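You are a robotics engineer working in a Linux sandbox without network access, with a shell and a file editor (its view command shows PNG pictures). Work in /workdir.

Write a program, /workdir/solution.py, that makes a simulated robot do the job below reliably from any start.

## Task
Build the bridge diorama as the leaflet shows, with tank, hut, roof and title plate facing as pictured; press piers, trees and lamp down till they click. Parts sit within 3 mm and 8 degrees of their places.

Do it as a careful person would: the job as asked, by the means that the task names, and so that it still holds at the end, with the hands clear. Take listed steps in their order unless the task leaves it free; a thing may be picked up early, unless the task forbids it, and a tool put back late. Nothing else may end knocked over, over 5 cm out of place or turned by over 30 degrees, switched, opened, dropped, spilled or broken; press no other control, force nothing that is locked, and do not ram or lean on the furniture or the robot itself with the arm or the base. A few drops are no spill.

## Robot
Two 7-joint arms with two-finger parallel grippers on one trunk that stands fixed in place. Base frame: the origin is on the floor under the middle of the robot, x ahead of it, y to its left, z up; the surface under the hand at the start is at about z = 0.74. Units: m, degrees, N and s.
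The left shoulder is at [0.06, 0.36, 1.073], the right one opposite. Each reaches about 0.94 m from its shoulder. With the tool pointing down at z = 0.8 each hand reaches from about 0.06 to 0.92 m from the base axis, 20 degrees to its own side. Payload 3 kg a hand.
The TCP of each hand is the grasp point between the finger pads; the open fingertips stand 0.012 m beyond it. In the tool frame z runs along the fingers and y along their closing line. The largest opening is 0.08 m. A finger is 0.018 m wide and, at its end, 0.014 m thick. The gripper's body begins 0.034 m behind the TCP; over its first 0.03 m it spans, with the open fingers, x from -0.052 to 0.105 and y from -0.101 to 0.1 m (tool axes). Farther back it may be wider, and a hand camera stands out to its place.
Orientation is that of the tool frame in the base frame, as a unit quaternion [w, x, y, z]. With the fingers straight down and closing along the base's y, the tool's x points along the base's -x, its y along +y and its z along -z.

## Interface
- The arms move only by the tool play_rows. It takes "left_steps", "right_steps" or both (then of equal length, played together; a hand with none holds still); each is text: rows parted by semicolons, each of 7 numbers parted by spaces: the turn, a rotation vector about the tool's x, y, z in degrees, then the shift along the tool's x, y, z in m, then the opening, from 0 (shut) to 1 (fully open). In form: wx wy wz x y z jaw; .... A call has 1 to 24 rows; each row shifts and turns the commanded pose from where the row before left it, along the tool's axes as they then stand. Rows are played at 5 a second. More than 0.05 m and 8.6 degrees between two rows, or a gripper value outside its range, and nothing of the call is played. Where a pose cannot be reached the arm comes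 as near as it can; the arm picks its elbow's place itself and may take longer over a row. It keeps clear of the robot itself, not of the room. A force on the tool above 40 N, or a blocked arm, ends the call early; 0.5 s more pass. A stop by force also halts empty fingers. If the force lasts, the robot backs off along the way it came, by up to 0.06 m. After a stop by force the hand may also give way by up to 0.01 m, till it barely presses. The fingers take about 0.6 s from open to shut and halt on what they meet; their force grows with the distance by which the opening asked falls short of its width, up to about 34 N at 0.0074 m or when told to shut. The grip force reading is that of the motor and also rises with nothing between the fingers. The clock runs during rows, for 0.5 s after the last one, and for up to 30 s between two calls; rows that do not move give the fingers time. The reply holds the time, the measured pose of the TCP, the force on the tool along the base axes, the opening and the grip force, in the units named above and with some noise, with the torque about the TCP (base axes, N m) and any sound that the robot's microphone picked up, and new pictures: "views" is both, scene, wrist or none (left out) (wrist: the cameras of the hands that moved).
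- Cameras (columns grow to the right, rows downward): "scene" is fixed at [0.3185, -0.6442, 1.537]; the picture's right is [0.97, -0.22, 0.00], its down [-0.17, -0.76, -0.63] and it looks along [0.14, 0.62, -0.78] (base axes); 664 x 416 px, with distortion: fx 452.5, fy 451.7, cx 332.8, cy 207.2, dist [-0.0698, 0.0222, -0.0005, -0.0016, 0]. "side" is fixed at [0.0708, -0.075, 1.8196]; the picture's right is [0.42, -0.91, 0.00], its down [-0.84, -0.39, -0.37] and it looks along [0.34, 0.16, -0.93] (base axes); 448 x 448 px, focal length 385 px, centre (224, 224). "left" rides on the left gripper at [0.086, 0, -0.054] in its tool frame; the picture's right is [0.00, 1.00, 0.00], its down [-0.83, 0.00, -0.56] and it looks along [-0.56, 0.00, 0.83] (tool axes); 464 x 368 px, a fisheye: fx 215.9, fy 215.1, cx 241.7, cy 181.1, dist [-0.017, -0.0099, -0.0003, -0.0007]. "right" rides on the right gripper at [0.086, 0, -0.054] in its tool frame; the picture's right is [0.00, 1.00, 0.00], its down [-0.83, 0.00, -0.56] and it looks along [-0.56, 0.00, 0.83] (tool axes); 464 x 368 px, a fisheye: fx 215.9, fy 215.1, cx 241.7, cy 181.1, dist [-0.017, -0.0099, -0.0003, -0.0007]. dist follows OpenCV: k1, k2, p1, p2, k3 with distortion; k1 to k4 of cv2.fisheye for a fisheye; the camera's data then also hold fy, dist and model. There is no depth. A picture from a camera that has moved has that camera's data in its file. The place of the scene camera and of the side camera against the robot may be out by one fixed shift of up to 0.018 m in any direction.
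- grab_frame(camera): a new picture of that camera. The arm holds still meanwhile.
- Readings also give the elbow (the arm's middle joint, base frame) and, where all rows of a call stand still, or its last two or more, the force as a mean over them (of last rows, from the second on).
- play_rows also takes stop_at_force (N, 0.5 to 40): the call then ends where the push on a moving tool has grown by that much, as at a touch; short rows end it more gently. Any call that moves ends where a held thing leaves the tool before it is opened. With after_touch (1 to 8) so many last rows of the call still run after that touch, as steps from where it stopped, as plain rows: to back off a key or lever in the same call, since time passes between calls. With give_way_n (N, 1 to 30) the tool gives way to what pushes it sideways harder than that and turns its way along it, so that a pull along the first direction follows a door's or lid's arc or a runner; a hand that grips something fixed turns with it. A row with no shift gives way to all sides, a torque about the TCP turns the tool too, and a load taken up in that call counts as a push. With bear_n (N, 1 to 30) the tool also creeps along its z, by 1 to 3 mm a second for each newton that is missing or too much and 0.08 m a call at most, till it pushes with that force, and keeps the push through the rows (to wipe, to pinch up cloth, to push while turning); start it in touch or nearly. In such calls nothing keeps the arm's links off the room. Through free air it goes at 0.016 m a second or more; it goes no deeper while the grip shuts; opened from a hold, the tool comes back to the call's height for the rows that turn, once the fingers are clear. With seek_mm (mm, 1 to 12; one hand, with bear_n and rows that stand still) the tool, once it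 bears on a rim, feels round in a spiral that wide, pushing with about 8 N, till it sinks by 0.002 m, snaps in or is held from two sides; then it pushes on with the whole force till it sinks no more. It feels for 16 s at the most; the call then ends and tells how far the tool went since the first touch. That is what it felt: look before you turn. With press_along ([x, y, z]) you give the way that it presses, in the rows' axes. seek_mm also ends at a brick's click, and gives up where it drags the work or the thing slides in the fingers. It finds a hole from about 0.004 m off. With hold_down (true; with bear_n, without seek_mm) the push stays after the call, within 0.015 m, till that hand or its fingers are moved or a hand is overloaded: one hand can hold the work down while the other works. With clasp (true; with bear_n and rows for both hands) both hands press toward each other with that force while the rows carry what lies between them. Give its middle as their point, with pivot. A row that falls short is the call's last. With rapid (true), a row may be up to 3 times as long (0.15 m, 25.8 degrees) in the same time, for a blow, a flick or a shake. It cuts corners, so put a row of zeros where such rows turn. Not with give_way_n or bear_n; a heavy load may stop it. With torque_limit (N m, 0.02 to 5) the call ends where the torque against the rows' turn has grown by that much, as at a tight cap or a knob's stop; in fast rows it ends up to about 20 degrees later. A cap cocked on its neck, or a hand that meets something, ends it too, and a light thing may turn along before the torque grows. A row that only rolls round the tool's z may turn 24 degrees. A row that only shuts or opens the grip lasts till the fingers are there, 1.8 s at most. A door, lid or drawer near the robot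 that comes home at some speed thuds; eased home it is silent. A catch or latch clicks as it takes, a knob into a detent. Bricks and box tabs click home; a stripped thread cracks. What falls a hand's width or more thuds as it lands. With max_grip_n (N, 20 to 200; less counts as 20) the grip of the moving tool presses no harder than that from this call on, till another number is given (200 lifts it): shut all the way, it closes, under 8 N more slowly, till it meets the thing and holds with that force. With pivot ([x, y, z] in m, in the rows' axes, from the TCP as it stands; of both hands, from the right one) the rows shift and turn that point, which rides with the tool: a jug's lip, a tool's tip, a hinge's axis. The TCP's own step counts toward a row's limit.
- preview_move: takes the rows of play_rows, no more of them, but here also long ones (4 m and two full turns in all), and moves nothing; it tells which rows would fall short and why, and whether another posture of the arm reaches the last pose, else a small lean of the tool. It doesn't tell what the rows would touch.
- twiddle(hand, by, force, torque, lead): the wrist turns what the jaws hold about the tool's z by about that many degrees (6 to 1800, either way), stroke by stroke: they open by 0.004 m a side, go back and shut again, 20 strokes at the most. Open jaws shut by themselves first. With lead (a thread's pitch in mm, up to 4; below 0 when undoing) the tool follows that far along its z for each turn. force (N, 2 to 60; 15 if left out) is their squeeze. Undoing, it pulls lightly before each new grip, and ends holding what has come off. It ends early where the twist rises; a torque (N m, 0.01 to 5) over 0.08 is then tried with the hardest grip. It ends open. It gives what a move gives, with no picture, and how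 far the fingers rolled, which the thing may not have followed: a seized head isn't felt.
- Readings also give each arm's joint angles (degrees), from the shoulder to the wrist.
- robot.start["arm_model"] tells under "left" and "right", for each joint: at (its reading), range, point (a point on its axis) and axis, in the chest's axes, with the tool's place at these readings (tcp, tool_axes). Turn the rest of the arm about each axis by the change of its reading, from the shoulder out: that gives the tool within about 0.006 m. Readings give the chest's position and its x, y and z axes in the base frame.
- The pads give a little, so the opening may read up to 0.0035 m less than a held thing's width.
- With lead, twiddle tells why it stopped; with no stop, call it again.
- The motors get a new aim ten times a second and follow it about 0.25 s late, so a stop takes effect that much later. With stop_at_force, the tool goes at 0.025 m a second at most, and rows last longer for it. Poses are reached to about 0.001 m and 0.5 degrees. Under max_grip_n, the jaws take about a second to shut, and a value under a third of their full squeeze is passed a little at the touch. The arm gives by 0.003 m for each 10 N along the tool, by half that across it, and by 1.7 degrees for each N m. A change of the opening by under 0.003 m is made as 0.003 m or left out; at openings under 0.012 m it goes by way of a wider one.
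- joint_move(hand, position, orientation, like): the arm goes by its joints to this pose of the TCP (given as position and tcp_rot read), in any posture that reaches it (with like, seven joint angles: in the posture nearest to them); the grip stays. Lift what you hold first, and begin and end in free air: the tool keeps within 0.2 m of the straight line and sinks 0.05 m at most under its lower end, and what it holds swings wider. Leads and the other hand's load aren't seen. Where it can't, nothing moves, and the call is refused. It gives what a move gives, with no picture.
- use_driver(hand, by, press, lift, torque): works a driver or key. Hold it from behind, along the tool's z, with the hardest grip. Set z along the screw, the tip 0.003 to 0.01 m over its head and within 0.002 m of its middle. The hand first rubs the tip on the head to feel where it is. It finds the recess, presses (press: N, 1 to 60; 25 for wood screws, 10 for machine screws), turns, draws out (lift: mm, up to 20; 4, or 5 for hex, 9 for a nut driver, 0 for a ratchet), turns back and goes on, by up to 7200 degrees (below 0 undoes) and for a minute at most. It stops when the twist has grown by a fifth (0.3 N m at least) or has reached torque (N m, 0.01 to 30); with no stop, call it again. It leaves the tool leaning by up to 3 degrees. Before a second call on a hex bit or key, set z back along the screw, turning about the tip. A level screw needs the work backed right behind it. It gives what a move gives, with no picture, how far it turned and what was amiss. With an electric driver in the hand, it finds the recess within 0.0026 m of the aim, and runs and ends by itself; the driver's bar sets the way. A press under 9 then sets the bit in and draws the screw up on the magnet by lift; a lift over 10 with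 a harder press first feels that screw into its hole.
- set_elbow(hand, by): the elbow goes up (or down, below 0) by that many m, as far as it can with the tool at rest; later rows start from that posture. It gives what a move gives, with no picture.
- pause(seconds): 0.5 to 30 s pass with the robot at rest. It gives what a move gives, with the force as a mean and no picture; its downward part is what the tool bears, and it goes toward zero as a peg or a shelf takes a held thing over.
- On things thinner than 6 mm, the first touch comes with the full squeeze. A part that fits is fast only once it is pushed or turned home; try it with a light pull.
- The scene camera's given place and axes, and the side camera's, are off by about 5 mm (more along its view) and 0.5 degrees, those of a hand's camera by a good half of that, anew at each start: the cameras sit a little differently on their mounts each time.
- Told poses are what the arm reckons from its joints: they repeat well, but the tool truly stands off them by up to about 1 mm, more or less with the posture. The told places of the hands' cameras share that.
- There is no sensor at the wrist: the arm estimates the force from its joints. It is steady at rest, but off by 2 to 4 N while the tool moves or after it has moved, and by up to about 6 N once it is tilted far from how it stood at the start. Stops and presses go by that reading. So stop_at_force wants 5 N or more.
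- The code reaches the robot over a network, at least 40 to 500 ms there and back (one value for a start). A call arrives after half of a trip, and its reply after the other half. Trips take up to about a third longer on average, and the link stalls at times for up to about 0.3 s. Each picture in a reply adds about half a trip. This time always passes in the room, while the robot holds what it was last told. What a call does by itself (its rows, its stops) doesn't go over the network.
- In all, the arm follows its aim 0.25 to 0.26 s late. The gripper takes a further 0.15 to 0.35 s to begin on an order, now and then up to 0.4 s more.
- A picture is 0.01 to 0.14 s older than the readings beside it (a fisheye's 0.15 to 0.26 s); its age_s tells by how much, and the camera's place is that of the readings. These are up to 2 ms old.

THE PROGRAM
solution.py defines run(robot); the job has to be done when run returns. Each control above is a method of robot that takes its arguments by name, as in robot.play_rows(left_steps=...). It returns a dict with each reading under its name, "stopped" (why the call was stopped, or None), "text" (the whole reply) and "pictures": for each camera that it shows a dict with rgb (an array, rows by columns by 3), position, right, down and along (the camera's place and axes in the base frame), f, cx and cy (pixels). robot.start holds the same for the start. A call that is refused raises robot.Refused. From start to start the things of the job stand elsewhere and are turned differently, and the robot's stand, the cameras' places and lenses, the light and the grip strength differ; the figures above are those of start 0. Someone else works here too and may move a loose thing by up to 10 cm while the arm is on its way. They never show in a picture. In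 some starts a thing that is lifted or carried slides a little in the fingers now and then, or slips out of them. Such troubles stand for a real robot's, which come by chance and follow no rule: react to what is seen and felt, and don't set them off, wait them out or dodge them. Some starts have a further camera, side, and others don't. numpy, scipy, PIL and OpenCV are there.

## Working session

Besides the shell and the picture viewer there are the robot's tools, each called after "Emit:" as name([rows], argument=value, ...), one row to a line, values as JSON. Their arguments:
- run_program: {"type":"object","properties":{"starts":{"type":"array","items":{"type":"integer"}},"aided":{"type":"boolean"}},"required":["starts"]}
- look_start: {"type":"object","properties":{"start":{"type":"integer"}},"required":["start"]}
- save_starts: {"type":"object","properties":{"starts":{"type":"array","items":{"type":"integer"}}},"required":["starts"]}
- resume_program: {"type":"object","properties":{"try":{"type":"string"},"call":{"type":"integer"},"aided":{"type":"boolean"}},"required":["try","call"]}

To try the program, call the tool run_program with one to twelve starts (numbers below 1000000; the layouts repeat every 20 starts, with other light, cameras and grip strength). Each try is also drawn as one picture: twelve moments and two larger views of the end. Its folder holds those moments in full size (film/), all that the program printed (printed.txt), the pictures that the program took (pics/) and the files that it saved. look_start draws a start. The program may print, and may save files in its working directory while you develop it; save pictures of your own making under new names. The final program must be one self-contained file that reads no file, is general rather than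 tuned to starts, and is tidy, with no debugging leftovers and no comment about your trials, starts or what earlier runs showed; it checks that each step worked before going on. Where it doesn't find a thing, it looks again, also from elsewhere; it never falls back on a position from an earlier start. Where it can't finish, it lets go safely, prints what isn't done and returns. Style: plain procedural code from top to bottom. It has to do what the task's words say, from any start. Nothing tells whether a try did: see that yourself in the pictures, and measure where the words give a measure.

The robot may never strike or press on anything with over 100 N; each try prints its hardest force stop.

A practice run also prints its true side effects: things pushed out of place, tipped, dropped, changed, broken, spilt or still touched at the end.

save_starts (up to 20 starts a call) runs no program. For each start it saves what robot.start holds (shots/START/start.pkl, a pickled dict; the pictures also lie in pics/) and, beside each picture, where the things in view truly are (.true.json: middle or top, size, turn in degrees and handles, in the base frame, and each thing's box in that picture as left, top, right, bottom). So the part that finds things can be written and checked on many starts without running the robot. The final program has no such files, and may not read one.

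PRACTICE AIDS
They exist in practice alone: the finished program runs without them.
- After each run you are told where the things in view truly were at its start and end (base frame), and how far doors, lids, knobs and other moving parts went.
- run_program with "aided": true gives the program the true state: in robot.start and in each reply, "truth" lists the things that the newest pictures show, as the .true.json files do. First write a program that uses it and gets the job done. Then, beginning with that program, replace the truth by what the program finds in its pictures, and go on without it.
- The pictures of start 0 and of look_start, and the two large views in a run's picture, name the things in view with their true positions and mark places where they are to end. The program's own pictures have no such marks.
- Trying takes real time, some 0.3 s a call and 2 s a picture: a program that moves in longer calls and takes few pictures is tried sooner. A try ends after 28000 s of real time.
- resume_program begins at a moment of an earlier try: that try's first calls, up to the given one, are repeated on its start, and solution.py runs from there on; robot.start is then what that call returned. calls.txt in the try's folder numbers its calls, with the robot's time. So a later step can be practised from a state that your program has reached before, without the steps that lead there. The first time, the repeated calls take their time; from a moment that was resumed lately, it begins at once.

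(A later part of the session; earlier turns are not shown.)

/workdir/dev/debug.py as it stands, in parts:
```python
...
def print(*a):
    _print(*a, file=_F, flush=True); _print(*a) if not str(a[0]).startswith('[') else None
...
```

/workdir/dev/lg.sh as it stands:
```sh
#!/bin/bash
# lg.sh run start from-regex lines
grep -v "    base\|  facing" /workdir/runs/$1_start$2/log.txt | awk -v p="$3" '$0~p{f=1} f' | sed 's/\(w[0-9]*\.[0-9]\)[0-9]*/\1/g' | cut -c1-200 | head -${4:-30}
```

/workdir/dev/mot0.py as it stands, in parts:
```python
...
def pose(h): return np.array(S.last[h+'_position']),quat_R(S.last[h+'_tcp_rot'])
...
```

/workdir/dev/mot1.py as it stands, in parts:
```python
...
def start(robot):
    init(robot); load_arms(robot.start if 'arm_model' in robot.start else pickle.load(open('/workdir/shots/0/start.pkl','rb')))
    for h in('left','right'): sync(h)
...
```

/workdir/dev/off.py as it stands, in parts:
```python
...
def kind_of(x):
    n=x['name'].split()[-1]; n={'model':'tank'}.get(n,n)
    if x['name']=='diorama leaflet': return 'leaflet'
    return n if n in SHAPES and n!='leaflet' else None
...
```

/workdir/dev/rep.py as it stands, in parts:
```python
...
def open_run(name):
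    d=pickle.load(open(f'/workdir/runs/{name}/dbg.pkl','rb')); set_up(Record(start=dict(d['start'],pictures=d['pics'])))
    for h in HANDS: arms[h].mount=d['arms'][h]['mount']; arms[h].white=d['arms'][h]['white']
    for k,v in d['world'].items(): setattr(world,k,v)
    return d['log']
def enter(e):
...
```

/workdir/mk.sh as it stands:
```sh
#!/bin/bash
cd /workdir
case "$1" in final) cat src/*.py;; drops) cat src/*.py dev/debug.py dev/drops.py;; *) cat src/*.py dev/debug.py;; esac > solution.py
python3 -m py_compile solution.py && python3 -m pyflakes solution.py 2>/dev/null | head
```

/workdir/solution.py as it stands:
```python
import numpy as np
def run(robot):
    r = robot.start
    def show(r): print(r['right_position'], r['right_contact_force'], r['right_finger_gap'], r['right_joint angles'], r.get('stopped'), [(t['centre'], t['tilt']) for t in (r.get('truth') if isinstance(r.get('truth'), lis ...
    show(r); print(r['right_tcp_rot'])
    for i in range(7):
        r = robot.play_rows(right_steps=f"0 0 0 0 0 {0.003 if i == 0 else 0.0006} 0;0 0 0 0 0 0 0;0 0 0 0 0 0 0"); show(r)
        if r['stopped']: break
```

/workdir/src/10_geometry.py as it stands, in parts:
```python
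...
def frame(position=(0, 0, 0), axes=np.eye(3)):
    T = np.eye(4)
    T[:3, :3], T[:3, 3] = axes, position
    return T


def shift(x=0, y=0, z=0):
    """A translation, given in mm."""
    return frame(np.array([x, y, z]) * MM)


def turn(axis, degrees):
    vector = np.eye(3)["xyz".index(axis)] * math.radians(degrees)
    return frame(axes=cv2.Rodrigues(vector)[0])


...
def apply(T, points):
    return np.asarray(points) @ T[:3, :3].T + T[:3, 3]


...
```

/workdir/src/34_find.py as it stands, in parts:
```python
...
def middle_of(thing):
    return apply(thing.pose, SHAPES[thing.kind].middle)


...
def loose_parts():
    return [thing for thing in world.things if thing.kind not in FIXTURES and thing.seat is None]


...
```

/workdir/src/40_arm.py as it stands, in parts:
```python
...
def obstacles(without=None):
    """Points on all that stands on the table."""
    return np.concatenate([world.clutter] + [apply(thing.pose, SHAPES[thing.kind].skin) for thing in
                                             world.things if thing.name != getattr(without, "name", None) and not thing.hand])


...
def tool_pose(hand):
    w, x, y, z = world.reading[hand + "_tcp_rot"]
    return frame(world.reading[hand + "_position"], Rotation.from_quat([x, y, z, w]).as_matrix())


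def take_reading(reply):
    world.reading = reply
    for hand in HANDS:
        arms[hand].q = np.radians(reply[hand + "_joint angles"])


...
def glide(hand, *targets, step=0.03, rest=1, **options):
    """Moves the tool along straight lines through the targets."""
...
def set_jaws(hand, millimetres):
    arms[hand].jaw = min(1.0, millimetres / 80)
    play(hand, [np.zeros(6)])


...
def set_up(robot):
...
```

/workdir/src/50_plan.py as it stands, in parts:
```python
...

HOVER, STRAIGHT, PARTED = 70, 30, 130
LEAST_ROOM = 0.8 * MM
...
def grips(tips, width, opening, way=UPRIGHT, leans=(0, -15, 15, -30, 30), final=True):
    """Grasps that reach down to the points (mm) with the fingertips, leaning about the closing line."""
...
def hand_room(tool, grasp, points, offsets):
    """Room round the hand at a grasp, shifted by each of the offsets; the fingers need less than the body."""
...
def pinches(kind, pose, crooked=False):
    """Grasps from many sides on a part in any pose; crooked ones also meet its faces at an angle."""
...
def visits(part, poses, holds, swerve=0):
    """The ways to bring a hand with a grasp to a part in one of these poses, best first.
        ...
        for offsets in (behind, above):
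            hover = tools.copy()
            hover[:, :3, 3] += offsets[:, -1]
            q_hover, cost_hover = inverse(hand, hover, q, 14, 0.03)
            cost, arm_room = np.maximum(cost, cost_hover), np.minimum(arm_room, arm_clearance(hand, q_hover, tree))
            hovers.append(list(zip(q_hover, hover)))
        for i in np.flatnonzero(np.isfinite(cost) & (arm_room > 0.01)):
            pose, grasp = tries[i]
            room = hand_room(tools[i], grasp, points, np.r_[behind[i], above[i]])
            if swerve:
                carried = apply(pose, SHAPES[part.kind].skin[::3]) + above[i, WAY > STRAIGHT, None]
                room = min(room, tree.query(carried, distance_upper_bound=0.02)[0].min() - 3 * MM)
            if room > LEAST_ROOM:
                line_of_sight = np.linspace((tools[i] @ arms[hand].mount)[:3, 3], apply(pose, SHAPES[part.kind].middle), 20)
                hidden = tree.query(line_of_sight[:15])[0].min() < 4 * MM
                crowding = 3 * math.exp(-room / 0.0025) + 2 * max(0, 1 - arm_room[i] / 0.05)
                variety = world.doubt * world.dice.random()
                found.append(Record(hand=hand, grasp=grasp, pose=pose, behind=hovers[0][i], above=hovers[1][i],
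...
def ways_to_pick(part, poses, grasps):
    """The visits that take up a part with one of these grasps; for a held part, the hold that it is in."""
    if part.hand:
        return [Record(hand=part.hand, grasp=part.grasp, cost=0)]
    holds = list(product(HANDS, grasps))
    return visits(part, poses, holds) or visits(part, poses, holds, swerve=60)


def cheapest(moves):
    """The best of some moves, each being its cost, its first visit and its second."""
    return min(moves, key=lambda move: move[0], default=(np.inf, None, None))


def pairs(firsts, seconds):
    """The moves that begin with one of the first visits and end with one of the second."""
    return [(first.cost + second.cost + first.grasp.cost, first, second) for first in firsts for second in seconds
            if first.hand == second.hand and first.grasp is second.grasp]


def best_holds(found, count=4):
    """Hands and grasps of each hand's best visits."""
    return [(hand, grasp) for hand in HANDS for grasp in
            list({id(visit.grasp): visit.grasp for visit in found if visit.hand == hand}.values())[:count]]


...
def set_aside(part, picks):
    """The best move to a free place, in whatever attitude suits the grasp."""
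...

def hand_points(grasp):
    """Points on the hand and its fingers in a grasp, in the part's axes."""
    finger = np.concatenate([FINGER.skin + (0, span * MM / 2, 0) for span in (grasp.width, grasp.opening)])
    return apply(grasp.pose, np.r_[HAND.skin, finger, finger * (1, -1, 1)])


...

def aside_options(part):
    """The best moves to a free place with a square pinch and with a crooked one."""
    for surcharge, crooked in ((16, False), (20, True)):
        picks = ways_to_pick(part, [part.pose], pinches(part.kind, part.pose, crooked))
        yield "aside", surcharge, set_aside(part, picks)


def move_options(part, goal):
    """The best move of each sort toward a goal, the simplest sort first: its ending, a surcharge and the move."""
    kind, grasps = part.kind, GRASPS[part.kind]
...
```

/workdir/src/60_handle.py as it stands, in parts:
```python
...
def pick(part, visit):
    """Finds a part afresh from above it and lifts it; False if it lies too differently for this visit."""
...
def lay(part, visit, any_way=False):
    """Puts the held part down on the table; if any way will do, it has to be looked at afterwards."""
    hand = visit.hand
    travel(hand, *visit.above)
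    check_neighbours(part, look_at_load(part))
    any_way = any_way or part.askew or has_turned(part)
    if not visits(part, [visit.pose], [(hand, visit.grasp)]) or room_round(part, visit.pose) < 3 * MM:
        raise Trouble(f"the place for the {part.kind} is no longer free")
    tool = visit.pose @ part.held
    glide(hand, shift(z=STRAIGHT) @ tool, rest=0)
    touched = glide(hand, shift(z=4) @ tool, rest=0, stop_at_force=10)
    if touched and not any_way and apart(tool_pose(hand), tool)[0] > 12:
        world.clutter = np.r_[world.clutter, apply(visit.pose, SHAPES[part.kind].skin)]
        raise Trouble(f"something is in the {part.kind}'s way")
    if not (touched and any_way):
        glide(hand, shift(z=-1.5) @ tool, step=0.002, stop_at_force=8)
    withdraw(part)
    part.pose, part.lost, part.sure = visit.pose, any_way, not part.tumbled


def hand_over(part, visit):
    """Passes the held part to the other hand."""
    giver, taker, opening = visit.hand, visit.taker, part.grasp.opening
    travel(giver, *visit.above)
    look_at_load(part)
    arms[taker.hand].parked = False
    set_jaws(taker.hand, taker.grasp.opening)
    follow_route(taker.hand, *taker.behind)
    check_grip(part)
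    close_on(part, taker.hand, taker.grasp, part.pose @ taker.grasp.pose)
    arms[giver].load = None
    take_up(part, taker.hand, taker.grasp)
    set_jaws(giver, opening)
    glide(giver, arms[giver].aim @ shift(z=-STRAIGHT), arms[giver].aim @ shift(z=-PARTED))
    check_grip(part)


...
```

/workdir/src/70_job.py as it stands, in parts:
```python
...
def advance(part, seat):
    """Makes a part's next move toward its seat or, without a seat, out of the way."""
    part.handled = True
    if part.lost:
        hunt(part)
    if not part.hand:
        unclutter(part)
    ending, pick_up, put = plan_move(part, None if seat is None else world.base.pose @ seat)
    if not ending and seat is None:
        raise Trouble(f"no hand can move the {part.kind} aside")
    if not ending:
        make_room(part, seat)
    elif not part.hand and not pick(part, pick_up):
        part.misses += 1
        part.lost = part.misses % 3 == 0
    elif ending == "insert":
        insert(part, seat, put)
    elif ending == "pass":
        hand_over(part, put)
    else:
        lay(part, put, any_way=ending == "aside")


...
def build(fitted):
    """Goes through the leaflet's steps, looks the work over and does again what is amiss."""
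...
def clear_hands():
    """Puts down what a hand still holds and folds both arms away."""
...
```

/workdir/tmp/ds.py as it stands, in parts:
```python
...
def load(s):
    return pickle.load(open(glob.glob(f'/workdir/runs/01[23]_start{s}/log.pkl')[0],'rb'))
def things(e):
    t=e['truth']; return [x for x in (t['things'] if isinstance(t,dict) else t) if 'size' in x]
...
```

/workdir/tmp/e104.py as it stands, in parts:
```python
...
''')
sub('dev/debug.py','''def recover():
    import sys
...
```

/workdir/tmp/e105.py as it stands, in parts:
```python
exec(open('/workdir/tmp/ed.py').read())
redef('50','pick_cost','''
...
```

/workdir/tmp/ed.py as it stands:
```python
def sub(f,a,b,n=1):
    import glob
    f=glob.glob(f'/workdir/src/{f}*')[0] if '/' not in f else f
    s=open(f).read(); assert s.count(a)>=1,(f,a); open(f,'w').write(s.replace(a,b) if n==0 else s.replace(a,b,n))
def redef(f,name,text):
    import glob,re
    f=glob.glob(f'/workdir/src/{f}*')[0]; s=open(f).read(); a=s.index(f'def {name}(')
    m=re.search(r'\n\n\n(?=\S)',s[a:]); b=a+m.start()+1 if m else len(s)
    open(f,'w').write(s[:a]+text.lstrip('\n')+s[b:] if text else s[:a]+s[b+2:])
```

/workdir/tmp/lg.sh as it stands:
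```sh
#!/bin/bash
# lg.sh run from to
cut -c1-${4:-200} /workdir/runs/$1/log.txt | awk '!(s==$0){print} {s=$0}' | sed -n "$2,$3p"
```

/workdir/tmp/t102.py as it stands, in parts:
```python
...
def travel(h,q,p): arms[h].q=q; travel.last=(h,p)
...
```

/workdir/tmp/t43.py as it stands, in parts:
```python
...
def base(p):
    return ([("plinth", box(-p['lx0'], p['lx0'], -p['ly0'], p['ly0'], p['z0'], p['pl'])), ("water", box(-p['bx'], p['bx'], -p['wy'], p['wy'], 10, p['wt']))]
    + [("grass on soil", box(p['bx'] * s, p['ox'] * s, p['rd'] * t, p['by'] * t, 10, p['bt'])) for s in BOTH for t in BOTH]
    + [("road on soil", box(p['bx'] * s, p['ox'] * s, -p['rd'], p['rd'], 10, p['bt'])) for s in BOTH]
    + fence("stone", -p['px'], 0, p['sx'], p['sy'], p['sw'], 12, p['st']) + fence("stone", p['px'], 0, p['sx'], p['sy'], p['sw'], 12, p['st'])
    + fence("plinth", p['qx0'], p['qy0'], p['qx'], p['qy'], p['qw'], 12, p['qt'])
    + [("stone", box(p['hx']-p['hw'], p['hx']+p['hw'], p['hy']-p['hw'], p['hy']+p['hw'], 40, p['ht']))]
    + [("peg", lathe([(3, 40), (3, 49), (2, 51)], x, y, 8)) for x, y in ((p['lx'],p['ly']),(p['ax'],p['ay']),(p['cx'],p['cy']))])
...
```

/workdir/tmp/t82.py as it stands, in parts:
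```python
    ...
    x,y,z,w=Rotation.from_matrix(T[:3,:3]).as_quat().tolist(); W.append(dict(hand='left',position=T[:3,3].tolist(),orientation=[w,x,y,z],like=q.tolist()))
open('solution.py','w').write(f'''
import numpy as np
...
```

```bash
cd /workdir && cat > tmp/e106.py <<'EOF'
exec(open('/workdir/tmp/ed.py').read())
sub('50','''            room = hand_room(tools[i], grasp, points, np.r_[behind[i], above[i]])
''','''            offsets = np.r_[behind[i], above[i]]
            farthest = (apply(tools[i], HAND.vertices).max(0) + offsets.max(0))[:2]
            room = min(hand_room(tools[i], grasp, points, offsets), *((world.back, world.left) - farthest))
''')
sub('50','HOVER, STRAIGHT, PARTED = 70, 30, 130','HOVER, STRAIGHT, PARTED, DRAGGED = 70, 30, 130, 40')
sub('50','def hand_points(','''def drag_out(part):
    """The best move that draws a part away from its neighbours, with the shut fingertips on its top."""
    skin, points = apply(part.pose, SHAPES[part.kind].skin), obstacles(part)
    tree = cKDTree(points[points[:, 2] > skin[:, 2].min() + 4 * MM])
    top = skin[(skin[:, 2] - 0.5 * np.linalg.norm((skin - middle_of(part))[:, :2], axis=1)).argmax()]
    gains = []
    for bearing in range(0, 360, 20):
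        way = turn("z", bearing)[:3, 0] * DRAGGED * MM
        rooms = [tree.query(skin + share * way)[0].min() for share in (0, 0.33, 0.66, 1)]
        if rooms[0] < 0.1 and (skin + 2 * way)[:, 0].min() > world.front:
            gains.append((np.mean(rooms[1:]) - rooms[0], bearing, way))
    moves = []
    for gain, bearing, way in sorted(gains, reverse=True)[:3]:
        touches = []
        for behind, yaw in product((0, 6), range(0, 180, 30)):
            for touch in grips([(-behind, 0, 0)], 0, 0, turn("z", yaw), (0, -15, 15)):
                touch.pose = inv(part.pose) @ frame(top) @ turn("z", bearing) @ touch.pose
                touch.final, touch.cost = False, 3 * touch.cost - behind / 6 - 200 * gain + 6
                touches.append(touch)
        starts = visits(part, [part.pose], list(product(HANDS, touches))) if gain > 4 * MM else []
        moves += pairs(starts, visits(part, [frame(way) @ part.pose], best_holds(starts)))
    return cheapest(moves)


def hand_points(''')
redef('50','aside_options','''
def aside_options(part):
    """The best moves to a free place: with a square pinch, with a crooked one and by dragging."""
    for surcharge, crooked in ((16, False), (20, True)):
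        picks = ways_to_pick(part, [part.pose], pinches(part.kind, part.pose, crooked))
        yield "aside", surcharge, set_aside(part, picks)
    if part.examined:
        yield "drag", 30, drag_out(part)
''')
sub('60','def hand_over(','''def drag(part, start, end):
    """Sets the shut fingertips lightly on a part and draws it along; it has to be looked at afterwards."""
    hand, tool = start.hand, start.pose @ start.grasp.pose
    travel(hand, *start.above)
    set_jaws(hand, 0)
    part.lost = True
    if not glide(hand, shift(z=10) @ tool, rest=0, stop_at_force=10):
        glide(hand, shift(z=-4) @ tool, step=0.002, stop_at_force=6)
        pressed = shift(z=-1.5) @ tool_pose(hand)
        glide(hand, pressed)
        glide(hand, end.pose @ inv(start.pose) @ pressed, step=0.003, rest=3, stop_at_force=15)
        part.pose = end.pose
    glide(hand, shift(z=HOVER) @ arms[hand].aim)


def hand_over(''')
sub('60','''        glide(hand, shift(z=-1.5) @ tool, step=0.002, stop_at_force=8)''','''        glide(hand, shift(z=-1.5 if visit.pose[2, 2] > 0.99 else -0.7) @ tool, step=0.002, stop_at_force=8)''')
sub('70','''    elif not part.hand and not pick(''','''    elif ending == "drag":
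        drag(part, pick_up, put)
    elif not part.hand and not pick(''')
EOF
python3 tmp/e106.py && cat > dev/resume.py <<'EOF'

# practice harness: go on from a logged moment of an earlier try
def _run(robot):
    d = _pk.load(open(f'/workdir/runs/{RESUME_RUN}/dbg.pkl', 'rb')); now = robot.start
    set_up(Record(start=dict(d['start'], pictures=d['pics']))); world.robot = robot; take_reading(now)
    for h in HANDS:
        a = arms[h]; a.mount, a.white, a.aim = d['arms'][h]['mount'], d['arms'][h]['white'], tool_pose(h)
        a.jaw = min(1, gap(h) / 80); a.parked = np.abs(a.q - PARKED)[:6].max() < 0.15
    for k, v in d['world'].items(): setattr(world, k, v)
    e = next(e for e in d['log'] if e['call'] > RESUME_CALL)
    world.things = [Record(**t) for t in e['things']]; world.base, world.leaflet = world.things[:2]
    for t in world.things:
        if t.hand: arms[t.hand].load = t; arms[t.hand].jaw = 0
    fitted = [next((t for t in world.things if t.kind == k and t.seat is not None and np.abs(t.seat[:3, 3] / MM - p).max() < 1), None) for k, *p in STEPS]
    build(fitted); clear_hands(); print('fitted', [bool(f) for f in fitted])
EOF
cat > dev/mkres.sh <<'EOF'
#!/bin/bash
# mkres.sh run call : build solution.py for resume_program
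cd /workdir; python3 - "$1" "$2" <<'PY'
import sys,glob,pickle,base64,zlib
run,call=sys.argv[1],int(sys.argv[2]); d=pickle.load(open(f'runs/{run}/dbg.pkl','rb'))
e=next(e for e in d['log'] if e['call']>call); d['log']=[dict(call=e['call'],things=e['things'])]; d['final']=None
d['pics']={h:{k:v for k,v in p.items() if k!='rgb'} for h,p in d['pics'].items()}
s=''.join(open(f).read() for f in sorted(glob.glob('src/*.py'))+['dev/debug.py'])
r=open('dev/resume.py').read().replace("_pk.load(open(f'/workdir/runs/{RESUME_RUN}/dbg.pkl', 'rb'))","_pk.loads(__import__('zlib').decompress(__import__('base64').b64decode(_STATE)))")
open('solution.py','w').write(s+f"\nRESUME_CALL={call}\n_STATE={base64.b64encode(zlib.compress(pickle.dumps(d)))!r}\n"+r)
PY
EOF
chmod +x dev/mkres.sh; cat > tmp/t108.py <<'EOF'
exec(open('/workdir/dev/rep.py').read())
L=open_run('029_start73'); e=L[-1]; enter(e); take_reading(e['reading'])
t=[p for p in loose_parts() if p.kind=='tree'][0]; t.lost=False; t.examined=True; world.doubt=0
t0=time.process_time(); c,a,b=drag_out(t); print(c,time.process_time()-t0)
B=inv(world.base.pose); print(a.hand,a.cost,b.cost,(B@a.pose@a.grasp.pose).round(3),apply(B,b.pose[:3,3])-apply(B,a.pose[:3,3]))
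EOF
export OMP_NUM_THREADS=1 OPENBLAS_NUM_THREADS=1; python3 tmp/t108.py; dev/mkres.sh 029_start73 511; sed -n 508,513p runs/029_start73/calls.txt
```

```text
2.38795607228914 5.971807398
right 1.1317291478239018 0.21646357766409086 [[ 0.97 -0.23  0.    0.18]
 [-0.23 -0.97  0.   -0.01]
 [ 0.   -0.   -1.    0.04]
 [ 0.    0.    0.    1.  ]] [ 0.04 -0.01  0.  ]
508 910.8 s play_rows
509 913.6 s joint_move
510 915.0 s play_rows
511 916.4 s play_rows
512 918.0 s play_rows
513 920.0 s joint_move
```

Emit:
resume_program(try="029_start73", call=511, aided=true)

```text
start 73: the program ran to its end; ended at 1156 s after 119 calls; force stops 0; side effects: none; picture: runs/031_start73/film.png
truly, at the start (base frame, m): diorama base middle [0.448, 0.222, 0.765], turned -107.0 degrees; bridge truss middle [0.48, 0.522, 0.757], turned -93.0 degrees; bridge truss middle [0.526, 0.503, 0.757], turned -104.0 degrees; bridge deck middle [0.407, 0.523, 0.745], turned -94.0 degrees; guard hut middle [0.238, 0.186, 0.757], turned -180.0 degrees; hut roof middle [0.36, -0.072, 0.751], turned -41.0 degrees; title plate middle [0.393, -0.168, 0.749], turned 167.0 degrees; forest green model middle [0.446, -0.313, 0.757], turned 145.0 degrees; bridge pier middle [0.257, 0.348, 0.75], turned -43.0 degrees; model tree middle [0.242, -0.117, 0.753], turned -116.0 degrees; bridge pier middle [0.305, 0.465, 0.75], turned -23.0 degrees; model tree middle [0.657, -0.12, 0.753], turned -159.0 degrees; model street lamp middle [0.488, -0.048, 0.748], turned -100.0 degrees; diorama leaflet middle [0.72, 0.247, 0.873], turned -89.0 degrees; blue retail carton middle [0.806, -0.203, 0.815], turned -92.0 degrees; blue retail carton middle [0.806, -0.2, 0.765], turned -88.0 degrees
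truly, at the end (base frame, m): diorama base middle [0.448, 0.222, 0.765], turned -107.0 degrees; bridge truss middle [0.413, 0.232, 0.791], turned 74.0 degrees; bridge truss middle [0.483, 0.212, 0.791], turned 73.0 degrees; bridge deck middle [0.448, 0.222, 0.78], turned -107.0 degrees; guard hut middle [0.468, 0.091, 0.799], turned -107.0 degrees; hut roof middle [0.468, 0.09, 0.82], turned 73.0 degrees; title plate middle [0.378, 0.242, 0.763], turned -107.0 degrees; forest green model middle [0.446, 0.215, 0.798], turned -107.0 degrees; bridge pier middle [0.459, 0.26, 0.767], turned 73.0 degrees; model tree middle [0.425, 0.342, 0.822], turned -146.0 degrees; bridge pier middle [0.436, 0.184, 0.767], turned -106.0 degrees; model tree middle [0.538, 0.322, 0.822], turned -118.0 degrees; model street lamp middle [0.374, 0.137, 0.816], turned -18.0 degrees
truly, parts that move: green gift box lid flap turns from 90 (shut) to 0 (open) degrees: 0 at the start, 0 to 0 on the way, 0 at the end; green gift box lid turns from 90 (shut) to 0 (open) degrees: 0 at the start, 0 to 0 on the way, 0 at the end; green gift box right lid wing turns from 90 (shut) to 0 (open) degrees: 0 at the start, 0 to 0 on the way, 0 at the end
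fitted [True, True, True, True, True, True, True, True, True, True, True, True]
```

```bash
cd /workdir && dev/lg.sh 031 73 "" 22; python3 - <<'EOF'
exec(open('/workdir/dev/rep.py').read())
d=pickle.load(open('runs/031_start73/dbg.pkl','rb'))
last=None
for e in d['log']:
    t=[x for x in e['truth'] if kind_of(x)=='tree' and x['centre'][2]<0.78]
    if t and t[0]['centre']!=last: last=t[0]['centre']; print(e['call'],last,t[0]['yaw'])
EOF
```

```text
[12 933s p4]   examined tree True cpu 4 at [477.6 -86.6] est-true [-0.6 -0.1 -0.5]  tilt 90.0/90
[12 933s p4] PLAN tree cpu 16.1: drag r 1.2 w0 tilt0 at [347.7  69.6] gcost 1.0 > r 0.2 w0 tilt0 at [327.7  35. ]
[16 962s p4]     shut right gap 0.0
[33 988s p8]   examined tree True cpu 5 at [365.4  23.2] est-true [0.4 0.6 0.5]  tilt 90.0/90
[33 988s p8] PLAN tree cpu 12.5: aside l 3.0 w34.6 tilt26 at [336.9  52.8] gcost 3.3 > l 0.2 w34.6 tilt18 at [457.3 -54.8]
[38 1014s p9]   spot tree True cpu 0.1 est-true [ 0.8 -1.   0.5]  tilt 90.0/90
[41 1019s p9]     shut left gap 25.6
[42 1020s p9]   pick True gap 25.6
[47 1028s p10]   load gap 25.6 slid [ 2.  -2.6  1.3] est-true [ 2.  -4.8  0.4]  tilt 89.8/99
[64 1051s p14]   examined tree True cpu 5 at [419.2 -65. ] est-true [-0.2 -0.1 -0.5]  tilt 90.0/90
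[64 1051s p14] PLAN tree cpu 5.2: lay l 1.0 w27.0 tilt42 at [453.9 -38.1] gcost 0.4 > l 0.3 w27.0 tilt48 at [404.2 -65. ]
[68 1065s p15]   spot tree True cpu 0.2 est-true [-0.2 -0.4 -0.5]  tilt 90.0/90
[71 1071s p15]     shut left gap 25.9
[72 1072s p15]   pick True gap 25.9
[76 1078s p16]   load gap 25.6 slid [-0.2 -0.2 -0.6] est-true [ 0.8 -0.4 -1.3]  tilt 0.1/0
[81 1086s p16] PLAN tree cpu 3.6: insert l 0.2 w26 tilt0 at [404.2 -65. ] gcost 0.0 > l 0.0 w26 tilt0 at [538.4 322.2]
[86 1096s p17]   spot tree True cpu 0.9 est-true [ 0.9 -0.3  0.5]  tilt 0.0/0
[89 1102s p17]     shut left gap 25.9
[90 1104s p17]   pick True gap 25.9
[94 1108s p18]   load gap 25.6 slid [ 0.2 -0.  -0.3] est-true [0.9 1.3 0.2]  tilt 0.3/0
[97 1113s p19]   load gap 25.6 slid [ 0.3 -0.  -0.3] est-true [ 0.2  0.9 -0.1]  tilt 0.1/0
[99 1117s p19]     TAP tree height 1.3 F [-0.5  1.3  1.8] TRUE off base-axes [ 0.1 -1.2  1.5] tap-axes [-0.5 -1.0] yaw -11.0 tilt 0
3 [0.386, 0.058, 0.754] -107.0
24 [0.374, 0.04, 0.753] -108.0
55 [0.42, -0.058, 0.754] 120.0
86 [0.403, -0.065, 0.779] 123.0
```

```bash
cd /workdir && ./mk.sh drops
```

```text
(no output)
```

Emit:
run_program(starts=[80,81,82,83,84,85], aided=true)

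```text
start 80: the program ran to its end; ended at 2160 s after 1196 calls; force stops 0; side effects: none; picture: runs/032_start80/film.png
truly, at the start (base frame, m): diorama base middle [0.466, 0.15, 0.765], turned -93.0 degrees; bridge truss middle [0.638, 0.406, 0.757], turned -76.0 degrees; bridge truss middle [0.524, 0.446, 0.757], turned -92.0 degrees; bridge deck middle [0.44, 0.447, 0.745], turned -94.0 degrees; guard hut middle [0.282, 0.052, 0.757], turned -152.0 degrees; hut roof middle [0.645, -0.266, 0.751], turned -112.0 degrees; title plate middle [0.355, -0.346, 0.749], turned -151.0 degrees; forest green model middle [0.354, -0.264, 0.757], turned 169.0 degrees; bridge pier middle [0.346, 0.4, 0.75], turned -168.0 degrees; model tree middle [0.596, -0.17, 0.753], turned 140.0 degrees; bridge pier middle [0.31, 0.525, 0.75], turned 150.0 degrees; model tree middle [0.406, -0.165, 0.753], turned -90.0 degrees; model street lamp middle [0.342, -0.098, 0.748], turned 74.0 degrees; blue retail carton middle [0.856, -0.253, 0.815], turned -92.0 degrees; blue retail carton middle [0.856, -0.25, 0.765], turned -88.0 degrees; diorama leaflet middle [0.762, 0.089, 0.873], turned -90.0 degrees
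truly, at the end (base frame, m): diorama base middle [0.466, 0.15, 0.765], turned -93.0 degrees; bridge truss middle [0.502, 0.149, 0.791], turned 88.0 degrees; bridge truss middle [0.43, 0.151, 0.791], turned -93.0 degrees; bridge deck middle [0.467, 0.149, 0.78], turned -92.0 degrees; guard hut middle [0.518, 0.027, 0.799], turned -92.0 degrees; hut roof middle [0.518, 0.027, 0.82], turned 88.0 degrees; title plate middle [0.394, 0.153, 0.763], turned -92.0 degrees; forest green model middle [0.466, 0.142, 0.798], turned -92.0 degrees; bridge pier middle [0.468, 0.19, 0.767], turned -93.0 degrees; model tree middle [0.53, 0.269, 0.822], turned -20.0 degrees; bridge pier middle [0.465, 0.11, 0.767], turned 87.0 degrees; model tree middle [0.415, 0.26, 0.822], turned 40.0 degrees; model street lamp middle [0.416, 0.05, 0.816], turned -164.0 degrees
truly, parts that move: green gift box lid flap turns from 90 (shut) to 0 (open) degrees: 0 at the start, 0 to 0 on the way, 0 at the end; green gift box lid turns from 90 (shut) to 0 (open) degrees: 0 at the start, 0 to 0 on the way, 0 at the end; green gift box left lid wing turns from 90 (shut) to 0 (open) degrees: 0 at the start, 0 to 0 on the way, 0 at the end
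Setback: the pier was let fall.
Setback: the pier was let fall.
Setback: the deck was let fall.
Setback: the tank was let fall.
Setback: the truss was let fall.
Setback: the truss was let fall.
Setback: the plate was let fall.
Setback: the hut was let fall.
Setback: the roof was let fall.
Setback: the lamp was let fall.
Setback: the tree was let fall.
Setback: the tree was let fall.
The diorama is built.

start 81: the program ran to its end; ended at 2890 s after 1633 calls; force stops 0; side effects: dio tree0 on the floor; picture: runs/032_start81/film.png
truly, at the start (base frame, m): diorama base middle [0.578, 0.083, 0.765], turned 8.0 degrees; bridge truss middle [0.672, 0.353, 0.757], turned -71.0 degrees; bridge truss middle [0.793, 0.326, 0.757], turned -76.0 degrees; bridge deck middle [0.596, 0.31, 0.745], turned -93.0 degrees; guard hut middle [0.535, -0.438, 0.757], turned 139.0 degrees; hut roof middle [0.488, -0.189, 0.751], turned -168.0 degrees; title plate middle [0.518, -0.354, 0.749], turned 80.0 degrees; forest green model middle [0.856, -0.367, 0.757], turned -130.0 degrees; bridge pier middle [0.49, 0.4, 0.75], turned 165.0 degrees; model tree middle [0.571, -0.106, 0.753], turned -166.0 degrees; bridge pier middle [0.503, 0.253, 0.75], turned -84.0 degrees; model tree middle [0.738, -0.247, 0.753], turned 111.0 degrees; model street lamp middle [0.442, -0.362, 0.748], turned 139.0 degrees
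truly, at the end (base frame, m): diorama base middle [0.578, 0.083, 0.765], turned 8.0 degrees; bridge truss middle [0.573, 0.119, 0.791], turned 8.0 degrees; bridge truss middle [0.583, 0.047, 0.791], turned -172.0 degrees; bridge deck middle [0.578, 0.083, 0.78], turned -171.0 degrees; guard hut middle [0.689, 0.156, 0.799], turned 8.0 degrees; hut roof middle [0.689, 0.156, 0.82], turned 8.0 degrees; title plate middle [0.588, 0.012, 0.763], turned 8.0 degrees; forest green model middle [0.586, 0.085, 0.798], turned 10.0 degrees; bridge pier middle [0.618, 0.089, 0.767], turned 8.0 degrees; model tree middle [0.344, -0.073, 0.014], turned -100.0 degrees; bridge pier middle [0.538, 0.078, 0.767], turned 8.0 degrees; model tree middle [0.449, 0.124, 0.822], turned 5.0 degrees; model street lamp middle [0.685, 0.052, 0.816], turned 33.0 degrees
truly, parts that move: green gift box lid flap turns from 90 (shut) to 0 (open) degrees: 0 at the start, 0 to 0 on the way, 0 at the end; green gift box lid turns from 90 (shut) to 0 (open) degrees: 0 at the start, 0 to 0 on the way, 0 at the end; green gift box left lid wing turns from 90 (shut) to 0 (open) degrees: 0 at the start, 0 to 0 on the way, 0 at the end
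Setback: the pier was let fall.
Setback: the pier has slipped out of the fingers.
Setback: the pier is not where it was.
Setback: the pier has slipped out of the fingers.
Setback: the deck was let fall.
Setback: the deck has slipped out of the fingers.
Setback: the tank was let fall.
Setback: the truss was let fall.
Setback: the truss was let fall.
Setback: the plate was let fall.
Setback: the hut was let fall.
Setback: the roof has slipped out of the fingers.
Setback: the roof was let fall.
Setback: the lamp was let fall.
Setback: the tree was let fall.
Setback: a tree is not to be seen.
Setback: a tree is not to be seen.
Setback: a tree is not to be seen.
Setback: a tree is not to be seen.
Setback: a tree is not to be seen.
Setback: a tree is not to be seen.
Setback: a tree is not to be seen.
Setback: a tree is not to be seen.
Setback: a tree is not to be seen.
Setback: the tree was let fall.
The diorama is built.

start 82: the program ran to its end; ended at 727 s after 412 calls; force stops 0; side effects: dio pier1 on the floor; picture: runs/032_start82/film.png
truly, at the start (base frame, m): diorama base middle [0.561, 0.15, 0.765], turned -90.0 degrees; bridge truss middle [0.648, 0.454, 0.757], turned -90.0 degrees; bridge truss middle [0.736, 0.439, 0.757], turned -96.0 degrees; bridge deck middle [0.525, 0.412, 0.745], turned 172.0 degrees; guard hut middle [0.715, -0.164, 0.757], turned 81.0 degrees; hut roof middle [0.73, -0.088, 0.751], turned -73.0 degrees; title plate middle [0.545, -0.186, 0.749], turned 106.0 degrees; forest green model middle [0.427, -0.341, 0.757], turned -67.0 degrees; bridge pier middle [0.705, 0.204, 0.75], turned -29.0 degrees; model tree middle [0.5, -0.076, 0.753], turned 71.0 degrees; bridge pier middle [0.414, 0.277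, 0.75], turned 123.0 degrees; model tree middle [0.41, -0.092, 0.753], turned -14.0 degrees; model street lamp middle [0.763, -0.331, 0.748], turned -55.0 degrees; diorama leaflet middle [0.885, 0.193, 0.873], turned -83.0 degrees; blue retail carton middle [0.956, -0.253, 0.815], turned -92.0 degrees; blue retail carton middle [0.956, -0.444, 0.815], turned -89.0 degrees
truly, at the end (base frame, m): diorama base middle [0.561, 0.15, 0.765], turned -90.0 degrees; bridge truss middle [0.648, 0.454, 0.757], turned -90.0 degrees; bridge truss middle [0.736, 0.439, 0.757], turned -96.0 degrees; bridge deck middle [0.525, 0.412, 0.745], turned 172.0 degrees; guard hut middle [0.715, -0.164, 0.757], turned 81.0 degrees; hut roof middle [0.73, -0.088, 0.751], turned -73.0 degrees; title plate middle [0.545, -0.186, 0.749], turned 106.0 degrees; forest green model middle [0.427, -0.341, 0.757], turned -67.0 degrees; bridge pier middle [0.561, 0.19, 0.767], turned 90.0 degrees; model tree middle [0.5, -0.076, 0.753], turned 71.0 degrees; bridge pier middle [0.341, 0.128, 0.013], turned -151.0 degrees; model tree middle [0.41, -0.092, 0.753], turned -14.0 degrees; model street lamp middle [0.763, -0.331, 0.748], turned -55.0 degrees
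truly, parts that move: green gift box lid flap turns from 90 (shut) to 0 (open) degrees: 0 at the start, 0 to 0 on the way, 0 at the end; green gift box left lid wing turns from 90 (shut) to 0 (open) degrees: 0 at the start, 0 to 0 on the way, 0 at the end; green gift box lid turns from 90 (shut) to 0 (open) degrees: 0 at the start, 0 to 0 on the way, 0 at the end
Setback: the pier was let fall.
Setback: the pier was let fall.
Setback: the pier is not where it was.
Setback: the pier is not where it was.
Setback: the pier is not where it was.
Setback: no hand can bring the pier to its place.
Setback: the pier is not where it was.
Setback: no hand can bring the pier to its place.
Setback: the pier is not where it was.
Setback: no hand can bring the pier to its place.
Setback: the fingers did not close on the pier.
Not done: pier, deck, tank, truss, truss, plate, hut, roof, lamp, tree, tree

start 83: the program ran to its end; ended at 2332 s after 1337 calls; force stops 0; side effects: none; picture: runs/032_start83/film.png
truly, at the start (base frame, m): diorama base middle [0.388, 0.058, 0.765], turned -87.0 degrees; bridge truss middle [0.487, 0.381, 0.757], turned -79.0 degrees; bridge truss middle [0.639, 0.276, 0.757], turned -52.0 degrees; bridge deck middle [0.404, 0.338, 0.745], turned 91.0 degrees; guard hut middle [0.321, -0.178, 0.757], turned 87.0 degrees; hut roof middle [0.613, -0.327, 0.751], turned 159.0 degrees; title plate middle [0.241, -0.034, 0.749], turned 64.0 degrees; forest green model middle [0.455, -0.502, 0.757], turned -142.0 degrees; bridge pier middle [0.298, 0.498, 0.75], turned 26.0 degrees; model tree middle [0.372, -0.249, 0.753], turned 9.0 degrees; bridge pier middle [0.276, 0.349, 0.75], turned -128.0 degrees; model tree middle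 [0.347, -0.378, 0.753], turned 38.0 degrees; model street lamp middle [0.241, -0.143, 0.748], turned 119.0 degrees; diorama leaflet middle [0.673, -0.04, 0.873], turned -92.0 degrees; blue retail carton middle [0.806, -0.353, 0.815], turned -92.0 degrees; blue retail carton middle [0.806, -0.35, 0.765], turned -88.0 degrees
truly, at the end (base frame, m): diorama base middle [0.387, 0.058, 0.765], turned -87.0 degrees; bridge truss middle [0.351, 0.056, 0.791], turned -88.0 degrees; bridge truss middle [0.424, 0.06, 0.791], turned -87.0 degrees; bridge deck middle [0.387, 0.058, 0.78], turned 93.0 degrees; guard hut middle [0.45, -0.059, 0.799], turned -87.0 degrees; hut roof middle [0.45, -0.059, 0.82], turned 93.0 degrees; title plate middle [0.315, 0.055, 0.763], turned -87.0 degrees; forest green model middle [0.388, 0.051, 0.798], turned -88.0 degrees; bridge pier middle [0.389, 0.018, 0.767], turned -87.0 degrees; model tree middle [0.326, 0.163, 0.822], turned -27.0 degrees; bridge pier middle [0.386, 0.098, 0.767], turned 93.0 degrees; model tree middle [0.439, 0.183, 0.822], turned -26.0 degrees; model street lamp middle [0.346, -0.046, 0.816], turned 78.0 degrees
truly, parts that move: green gift box lid flap turns from 90 (shut) to 0 (open) degrees: 0 at the start, 0 to 0 on the way, 0 at the end; green gift box lid turns from 90 (shut) to 0 (open) degrees: 0 at the start, 0 to 0 on the way, 0 at the end; green gift box left lid wing turns from 90 (shut) to 0 (open) degrees: 0 at the start, 0 to 0 on the way, 0 at the end
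Setback: the pier was let fall.
Setback: the pier was let fall.
Setback: the deck was let fall.
Setback: the tank was let fall.
Setback: the tank has slipped out of the fingers.
Setback: the truss was let fall.
Setback: the truss was let fall.
Setback: the plate was let fall.
Setback: the hut was let fall.
Setback: the roof was let fall.
Setback: the lamp was let fall.
Setback: the tree was let fall.
Setback: the tree was let fall.
Setback: no hand can bring the plate to its place.
Setback: no hand can bring the plate to its place.
Setback: no hand can bring the plate to its place.
Setback: no hand can bring the plate to its place.
Setback: no hand can bring the plate to its place.
Setback: no hand can bring the plate to its place.
Setback: no hand can bring the plate to its place.
Setback: no hand can bring the plate to its place.
Setback: no hand can bring the plate to its place.
Setback: no hand can bring the plate to its place.
The diorama is built.

start 84: the program ran to its end; ended at 2107 s after 1358 calls; force stops 0; side effects: none; picture: runs/032_start84/film.png
truly, at the start (base frame, m): diorama base middle [0.575, 0.097, 0.765], turned 91.0 degrees; bridge truss middle [0.572, 0.384, 0.757], turned -89.0 degrees; bridge truss middle [0.795, 0.322, 0.757], turned -93.0 degrees; bridge deck middle [0.475, 0.48, 0.745], turned 47.0 degrees; guard hut middle [0.794, -0.274, 0.757], turned -56.0 degrees; hut roof middle [0.72, -0.297, 0.751], turned 0.0 degrees; title plate middle [0.454, -0.118, 0.749], turned -41.0 degrees; forest green model middle [0.638, -0.316, 0.757], turned 71.0 degrees; bridge pier middle [0.401, 0.258, 0.75], turned -3.0 degrees; model tree middle [0.475, -0.458, 0.753], turned 131.0 degrees; bridge pier middle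 [0.427, 0.084, 0.75], turned 169.0 degrees; model tree middle [0.593, -0.135, 0.753], turned 40.0 degrees; model street lamp middle [0.499, -0.225, 0.748], turned 145.0 degrees; diorama leaflet middle [0.803, 0.018, 0.873], turned -88.0 degrees
truly, at the end (base frame, m): diorama base middle [0.575, 0.097, 0.765], turned 91.0 degrees; bridge truss middle [0.539, 0.097, 0.791], turned 91.0 degrees; bridge truss middle [0.611, 0.097, 0.791], turned 91.0 degrees; bridge deck middle [0.575, 0.097, 0.78], turned -89.0 degrees; guard hut middle [0.516, 0.216, 0.799], turned 91.0 degrees; hut roof middle [0.516, 0.216, 0.82], turned -89.0 degrees; title plate middle [0.647, 0.099, 0.763], turned 91.0 degrees; forest green model middle [0.576, 0.105, 0.798], turned 91.0 degrees; bridge pier middle [0.574, 0.137, 0.767], turned 91.0 degrees; model tree middle [0.158, -0.083, 0.059], turned -54.0 degrees; bridge pier middle [0.576, 0.057, 0.767], turned 91.0 degrees; model tree middle [0.633, -0.01, 0.822], turned -85.0 degrees; model street lamp middle [0.619, 0.2, 0.816], turned -124.0 degrees
truly, parts that move: green gift box lid flap turns from 90 (shut) to 0 (open) degrees: 0 at the start, 0 to 0 on the way, 0 at the end; green gift box lid turns from 90 (shut) to 0 (open) degrees: 0 at the start, 0 to 0 on the way, 0 at the end; green gift box left lid wing turns from 90 (shut) to 0 (open) degrees: 0 at the start, 0 to 0 on the way, 0 at the end
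Setback: the pier was let fall.
Setback: the pier was let fall.
Setback: the deck was let fall.
Setback: the tank was let fall.
Setback: the truss was let fall.
Setback: the truss was let fall.
Setback: the plate was let fall.
Setback: the hut was let fall.
Setback: the right arm has no free way.
Setback: the roof was let fall.
Setback: the lamp was let fall.
Setback: the tree was let fall.
Setback: the tree was let fall.
Setback: a tree is not to be seen.
Setback: a tree is not to be seen.
Setback: a tree is not to be seen.
Setback: a tree is not to be seen.
Setback: a tree is not to be seen.
Setback: a tree is not to be seen.
Setback: a tree is not to be seen.
Setback: a tree is not to be seen.
Setback: a tree is not to be seen.
The diorama is built.

start 85: the program ran to its end; ended at 2626 s after 1717 calls; force stops 0; side effects: dio hut on the floor; dio plate on the floor; picture: runs/032_start85/film.png
truly, at the start (base frame, m): diorama base middle [0.609, 0.101, 0.765], turned -90.0 degrees; bridge truss middle [0.68, 0.36, 0.757], turned -110.0 degrees; bridge truss middle [0.732, 0.421, 0.757], turned -89.0 degrees; bridge deck middle [0.551, 0.422, 0.745], turned -102.0 degrees; guard hut middle [0.914, -0.135, 0.757], turned 94.0 degrees; hut roof middle [0.664, -0.117, 0.751], turned 110.0 degrees; title plate middle [0.457, -0.072, 0.749], turned 120.0 degrees; forest green model middle [0.501, -0.226, 0.757], turned -167.0 degrees; bridge pier middle [0.541, 0.303, 0.75], turned -92.0 degrees; model tree middle [0.49, -0.362, 0.753], turned 48.0 degrees; bridge pier middle [0.447, 0.443, 0.75], turned 129.0 degrees; model tree middle [0.675, -0.208, 0.753], turned -31.0 degrees; model street lamp middle [0.789, -0.189, 0.748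], turned 127.0 degrees; diorama leaflet middle [0.912, 0.144, 0.873], turned -106.0 degrees
truly, at the end (base frame, m): diorama base middle [0.609, 0.101, 0.765], turned -90.0 degrees; bridge truss middle [0.645, 0.1, 0.791], turned 90.0 degrees; bridge truss middle [0.573, 0.101, 0.791], turned 90.0 degrees; bridge deck middle [0.609, 0.101, 0.78], turned 90.0 degrees; guard hut middle [-0.22, -0.713, 0.018], turned 133.0 degrees; hut roof middle [0.681, -0.133, 0.751], turned 55.0 degrees; title plate middle [0.293, 0.108, 0.005], turned 56.0 degrees; forest green model middle [0.609, 0.092, 0.798], turned -90.0 degrees; bridge pier middle [0.609, 0.141, 0.767], turned -90.0 degrees; model tree middle [0.49, -0.362, 0.753], turned 48.0 degrees; bridge pier middle [0.609, 0.061, 0.767], turned 90.0 degrees; model tree middle [0.675, -0.208, 0.753], turned -31.0 degrees; model street lamp middle [0.789, -0.189, 0.748], turned 127.0 degrees
truly, parts that move: green gift box lid flap turns from 90 (shut) to 0 (open) degrees: 0 at the start, 0 to 0 on the way, 0 at the end
Setback: the pier was let fall.
Setback: the pier was let fall.
Setback: the deck was let fall.
Setback: the tank was let fall.
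Setback: the truss was let fall.
Setback: the truss was let fall.
Setback: the plate was let fall.
Setback: a plate is not to be seen.
Setback: a plate is not to be seen.
Setback: a plate is not to be seen.
Setback: a plate is not to be seen.
Setback: a plate is not to be seen.
Setback: a plate is not to be seen.
Setback: a plate is not to be seen.
Setback: a plate is not to be seen.
Setback: a plate is not to be seen.
Setback: the hut was let fall.
Setback: a hut is not to be seen.
Setback: a hut is not to be seen.
Setback: a hut is not to be seen.
Setback: a hut is not to be seen.
Setback: a hut is not to be seen.
Setback: a hut is not to be seen.
Setback: a hut is not to be seen.
Setback: a hut is not to be seen.
Setback: a hut is not to be seen.
Not done: hut, roof, lamp, tree, tree
```

```bash
cd /workdir; cat > tmp/t109.py <<'EOF'
exec(open('/workdir/dev/rep.py').read())
import re
for run in sorted(glob.glob('runs/032_*')):
    L=open_run(run[5:]); o=[]
    for line in open(run+'/log.txt'):
        m=re.match(r'\[(\d+) .*DROPPED (\w+)',line)
        if not m: continue
        c,k=int(m[1]),m[2]; e=next(e for e in L if e['call']>c)
        t=[Record(**t) for t in e['things'] if t['kind']==k and t['lost'] and t['seat'] is None]
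        if not t: continue
        p=middle_of(t[-1]); tr=[x for x in e['truth'] if kind_of(x)==k]
        d=min([np.linalg.norm(np.array(x['centre'][:2])-p[:2]) for x in tr if x['centre'][2]>0.7],default=9)
        o.append(f"{k} edge{(p[0]-world.front)*1e3:.0f} d{d*1e3:.0f}")
    print(run[5:],round(world.front,3),'; '.join(o))
EOF
export OMP_NUM_THREADS=1 OPENBLAS_NUM_THREADS=1; python3 tmp/t109.py; grep -B3 "DROPPED tree" runs/032_start81/log.txt | head -4 | cut -c1-170; grep -B3 "DROPPED tree" runs/032_start84/log.txt | tail -4 | cut -c1-170; grep -B4 "DROPPED plate\|DROPPED hut" runs/032_start85/log.txt | grep PLAN | cut -c1-170; dev/lg.sh 032 82 "DROPPED pier" 60 | tail -28 | head -16; echo; grep "plate" runs/032_start83/log.txt | grep -v "Setback\|examined" | tail -18 | head -9 | cut -c1-200
```

```text
032_start80 0.24 pier edge193 d12; pier edge265 d25; deck edge221 d33; tank edge216 d136; truss edge379 d34; truss edge262 d55; plate edge192 d35; hut edge276 d57; roof edge347 d63; lamp edge234 d8; tree edge95 d118; tree edge294 d151
032_start81 0.385 pier edge111 d8; deck edge209 d104; tank edge468 d16; truss edge243 d33; truss edge406 d10; plate edge211 d16; hut edge348 d31; roof edge298 d40; lamp edge278 d33; tree edge94 d322; tree edge80 d26
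032_start82 0.34 pier edge340 d43; pier edge154 d84
032_start83 0.18 pier edge258 d184; pier edge298 d24; deck edge216 d31; tank edge286 d111; truss edge257 d79; truss edge307 d31; plate edge379 d13; hut edge257 d21; roof edge382 d80; lamp edge274 d88; tree edge421 d120; tree edge277 d68
032_start84 0.335 pier edge83 d6; pier edge124 d30; deck edge191 d49; tank edge285 d102; truss edge192 d60; truss edge230 d29; plate edge237 d38; hut edge421 d134; roof edge387 d33; lamp edge132 d126; tree edge246 d155; tree edge126 d299
032_start85 0.385 pier edge169 d2; pier edge179 d138; deck edge226 d69; tank edge219 d38; truss edge292 d80; truss edge332 d28; plate edge72 d9000; hut edge242 d9000
[1042 1929s p182]    play_rows stopped: None heard: thud
[1043 1930s p182]    play_rows stopped: None heard: thud, thud
[1043 1932s p182]     shut right gap 0.0
[1043 1932s p182] DROPPED tree
[861 1407s p142]   pick True gap 25.7
[864 1411s p142]    play_rows stopped: None heard: thud
[864 1412s p142]     shut right gap 0.0
[864 1412s p142] DROPPED tree
[194 333s p36]   load gap 20.0 slid [-0.5  0.4 -0.5] est-true [0.2 0.8 0.1]  tilt 88.7/89
[199 342s p36]     shut left gap 20.0
[201 344s p36]   handed over, gap 20.0
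[201 344s p36] PLAN pier cpu 1.6: lay l 0.0 held gcost 1.0 > l 0.1 w20.0 tilt0 at [517. 580.]
[206 355s p37]   load gap 20.0 slid [-0.2  0.2 -1.1] est-true [-0.1 -0.9  0.7] yaw -0.0 tilt 0.1/1
[211 362s p37] PLAN pier cpu 0.6: insert l 0.1 w20 tilt0 at [517. 580.] gcost 0.0 > l 0.7 w20 tilt0 at [561.4 189.4]
[217 371s p38]   spot pier True cpu 1.2 est-true [ 0.7 -0.3  0. ] yaw 0.2 tilt 0.0/0
[220 376s p39]   pick False gap 31.9
[234 393s p43]   examined pier True cpu 11 at [518. 580.] est-true [ 0.9  0.  -0. ] yaw 0.2 tilt 0.0/0
[234 393s p43] PLAN pier cpu 0.6: insert l 0.1 w20 tilt0 at [517.9 580. ] gcost 0.0 > l 0.7 w20 tilt0 at [561.4 189.4]
[239 410s p44]   spot pier True cpu 0.3 est-true [ 0.9 -0.3 -0. ] yaw 0.2 tilt 0.0/0
[242 415s p44]     shut left gap 19.4
[243 416s p44]   pick True gap 19.4
[247 422s p45]   load gap 19.4 slid [0.7 0.2 0. ] est-true [ 0.7 -0.3  0. ] yaw -0.2 tilt 0.3/0
[250 426s p46]   load gap 19.4 slid [0.4 0.2 0.2] est-true [ 0.2 -0.7  0. ] yaw -0.1 tilt 0.2/0
[252 430s p46]     TAP pier height 1.7 F [ 0.8  0.1 -0.3] TRUE off base-axes [-0.  0.  2.] tap-axes [-0.0 0.0] yaw 0.0 tilt 0

[642 1074s p113]   spot plate True cpu 0.1 est-true [-0.1 -1.3  0. ]  tilt 90.0/90
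[657 1098s p114] PLAN plate cpu 10.2: lay r 0.0 held gcost 1.2 > r 0.2 w76.0 tilt22 at [ 439.8 -170. ]
[666 1122s p115] PLAN plate cpu 0.8: insert r 3.1 w76 tilt15 at [ 439.8 -170. ] gcost 0.3 > r 2.4 w76 tilt15 at [314.7  54.3]
[673 1133s p116]   spot plate True cpu 0.6 est-true [-0.2 -0.7  0.4] yaw 0.0 tilt 0.0/0
[686 1154s p118]     TAP plate height 0.3 F [ 0.9 -0.8 -0.8] TRUE off base-axes [-0.8 -0.1  0.9] tap-axes [-0.1 0.8] yaw 0.0 tilt 0
[690 1158s p119]   SEATED plate True TRUE on base [ -0.8 -72.1] foot 14.0 mid 23.0 yaw 0.0 tilt 0
[1192 2010s p199]   SITS plate False est-true [-0.3 -0.1  1.3] yaw -0.2 tilt 0.6/0 TRUE on base [ -0.8 -72.1] foot 14.0 mid 23.0 yaw 0.0 tilt 0
[1205 2044s p203] PLAN plate cpu 0.6: None
[1218 2069s p207] PLAN plate cpu 0.8: None
```

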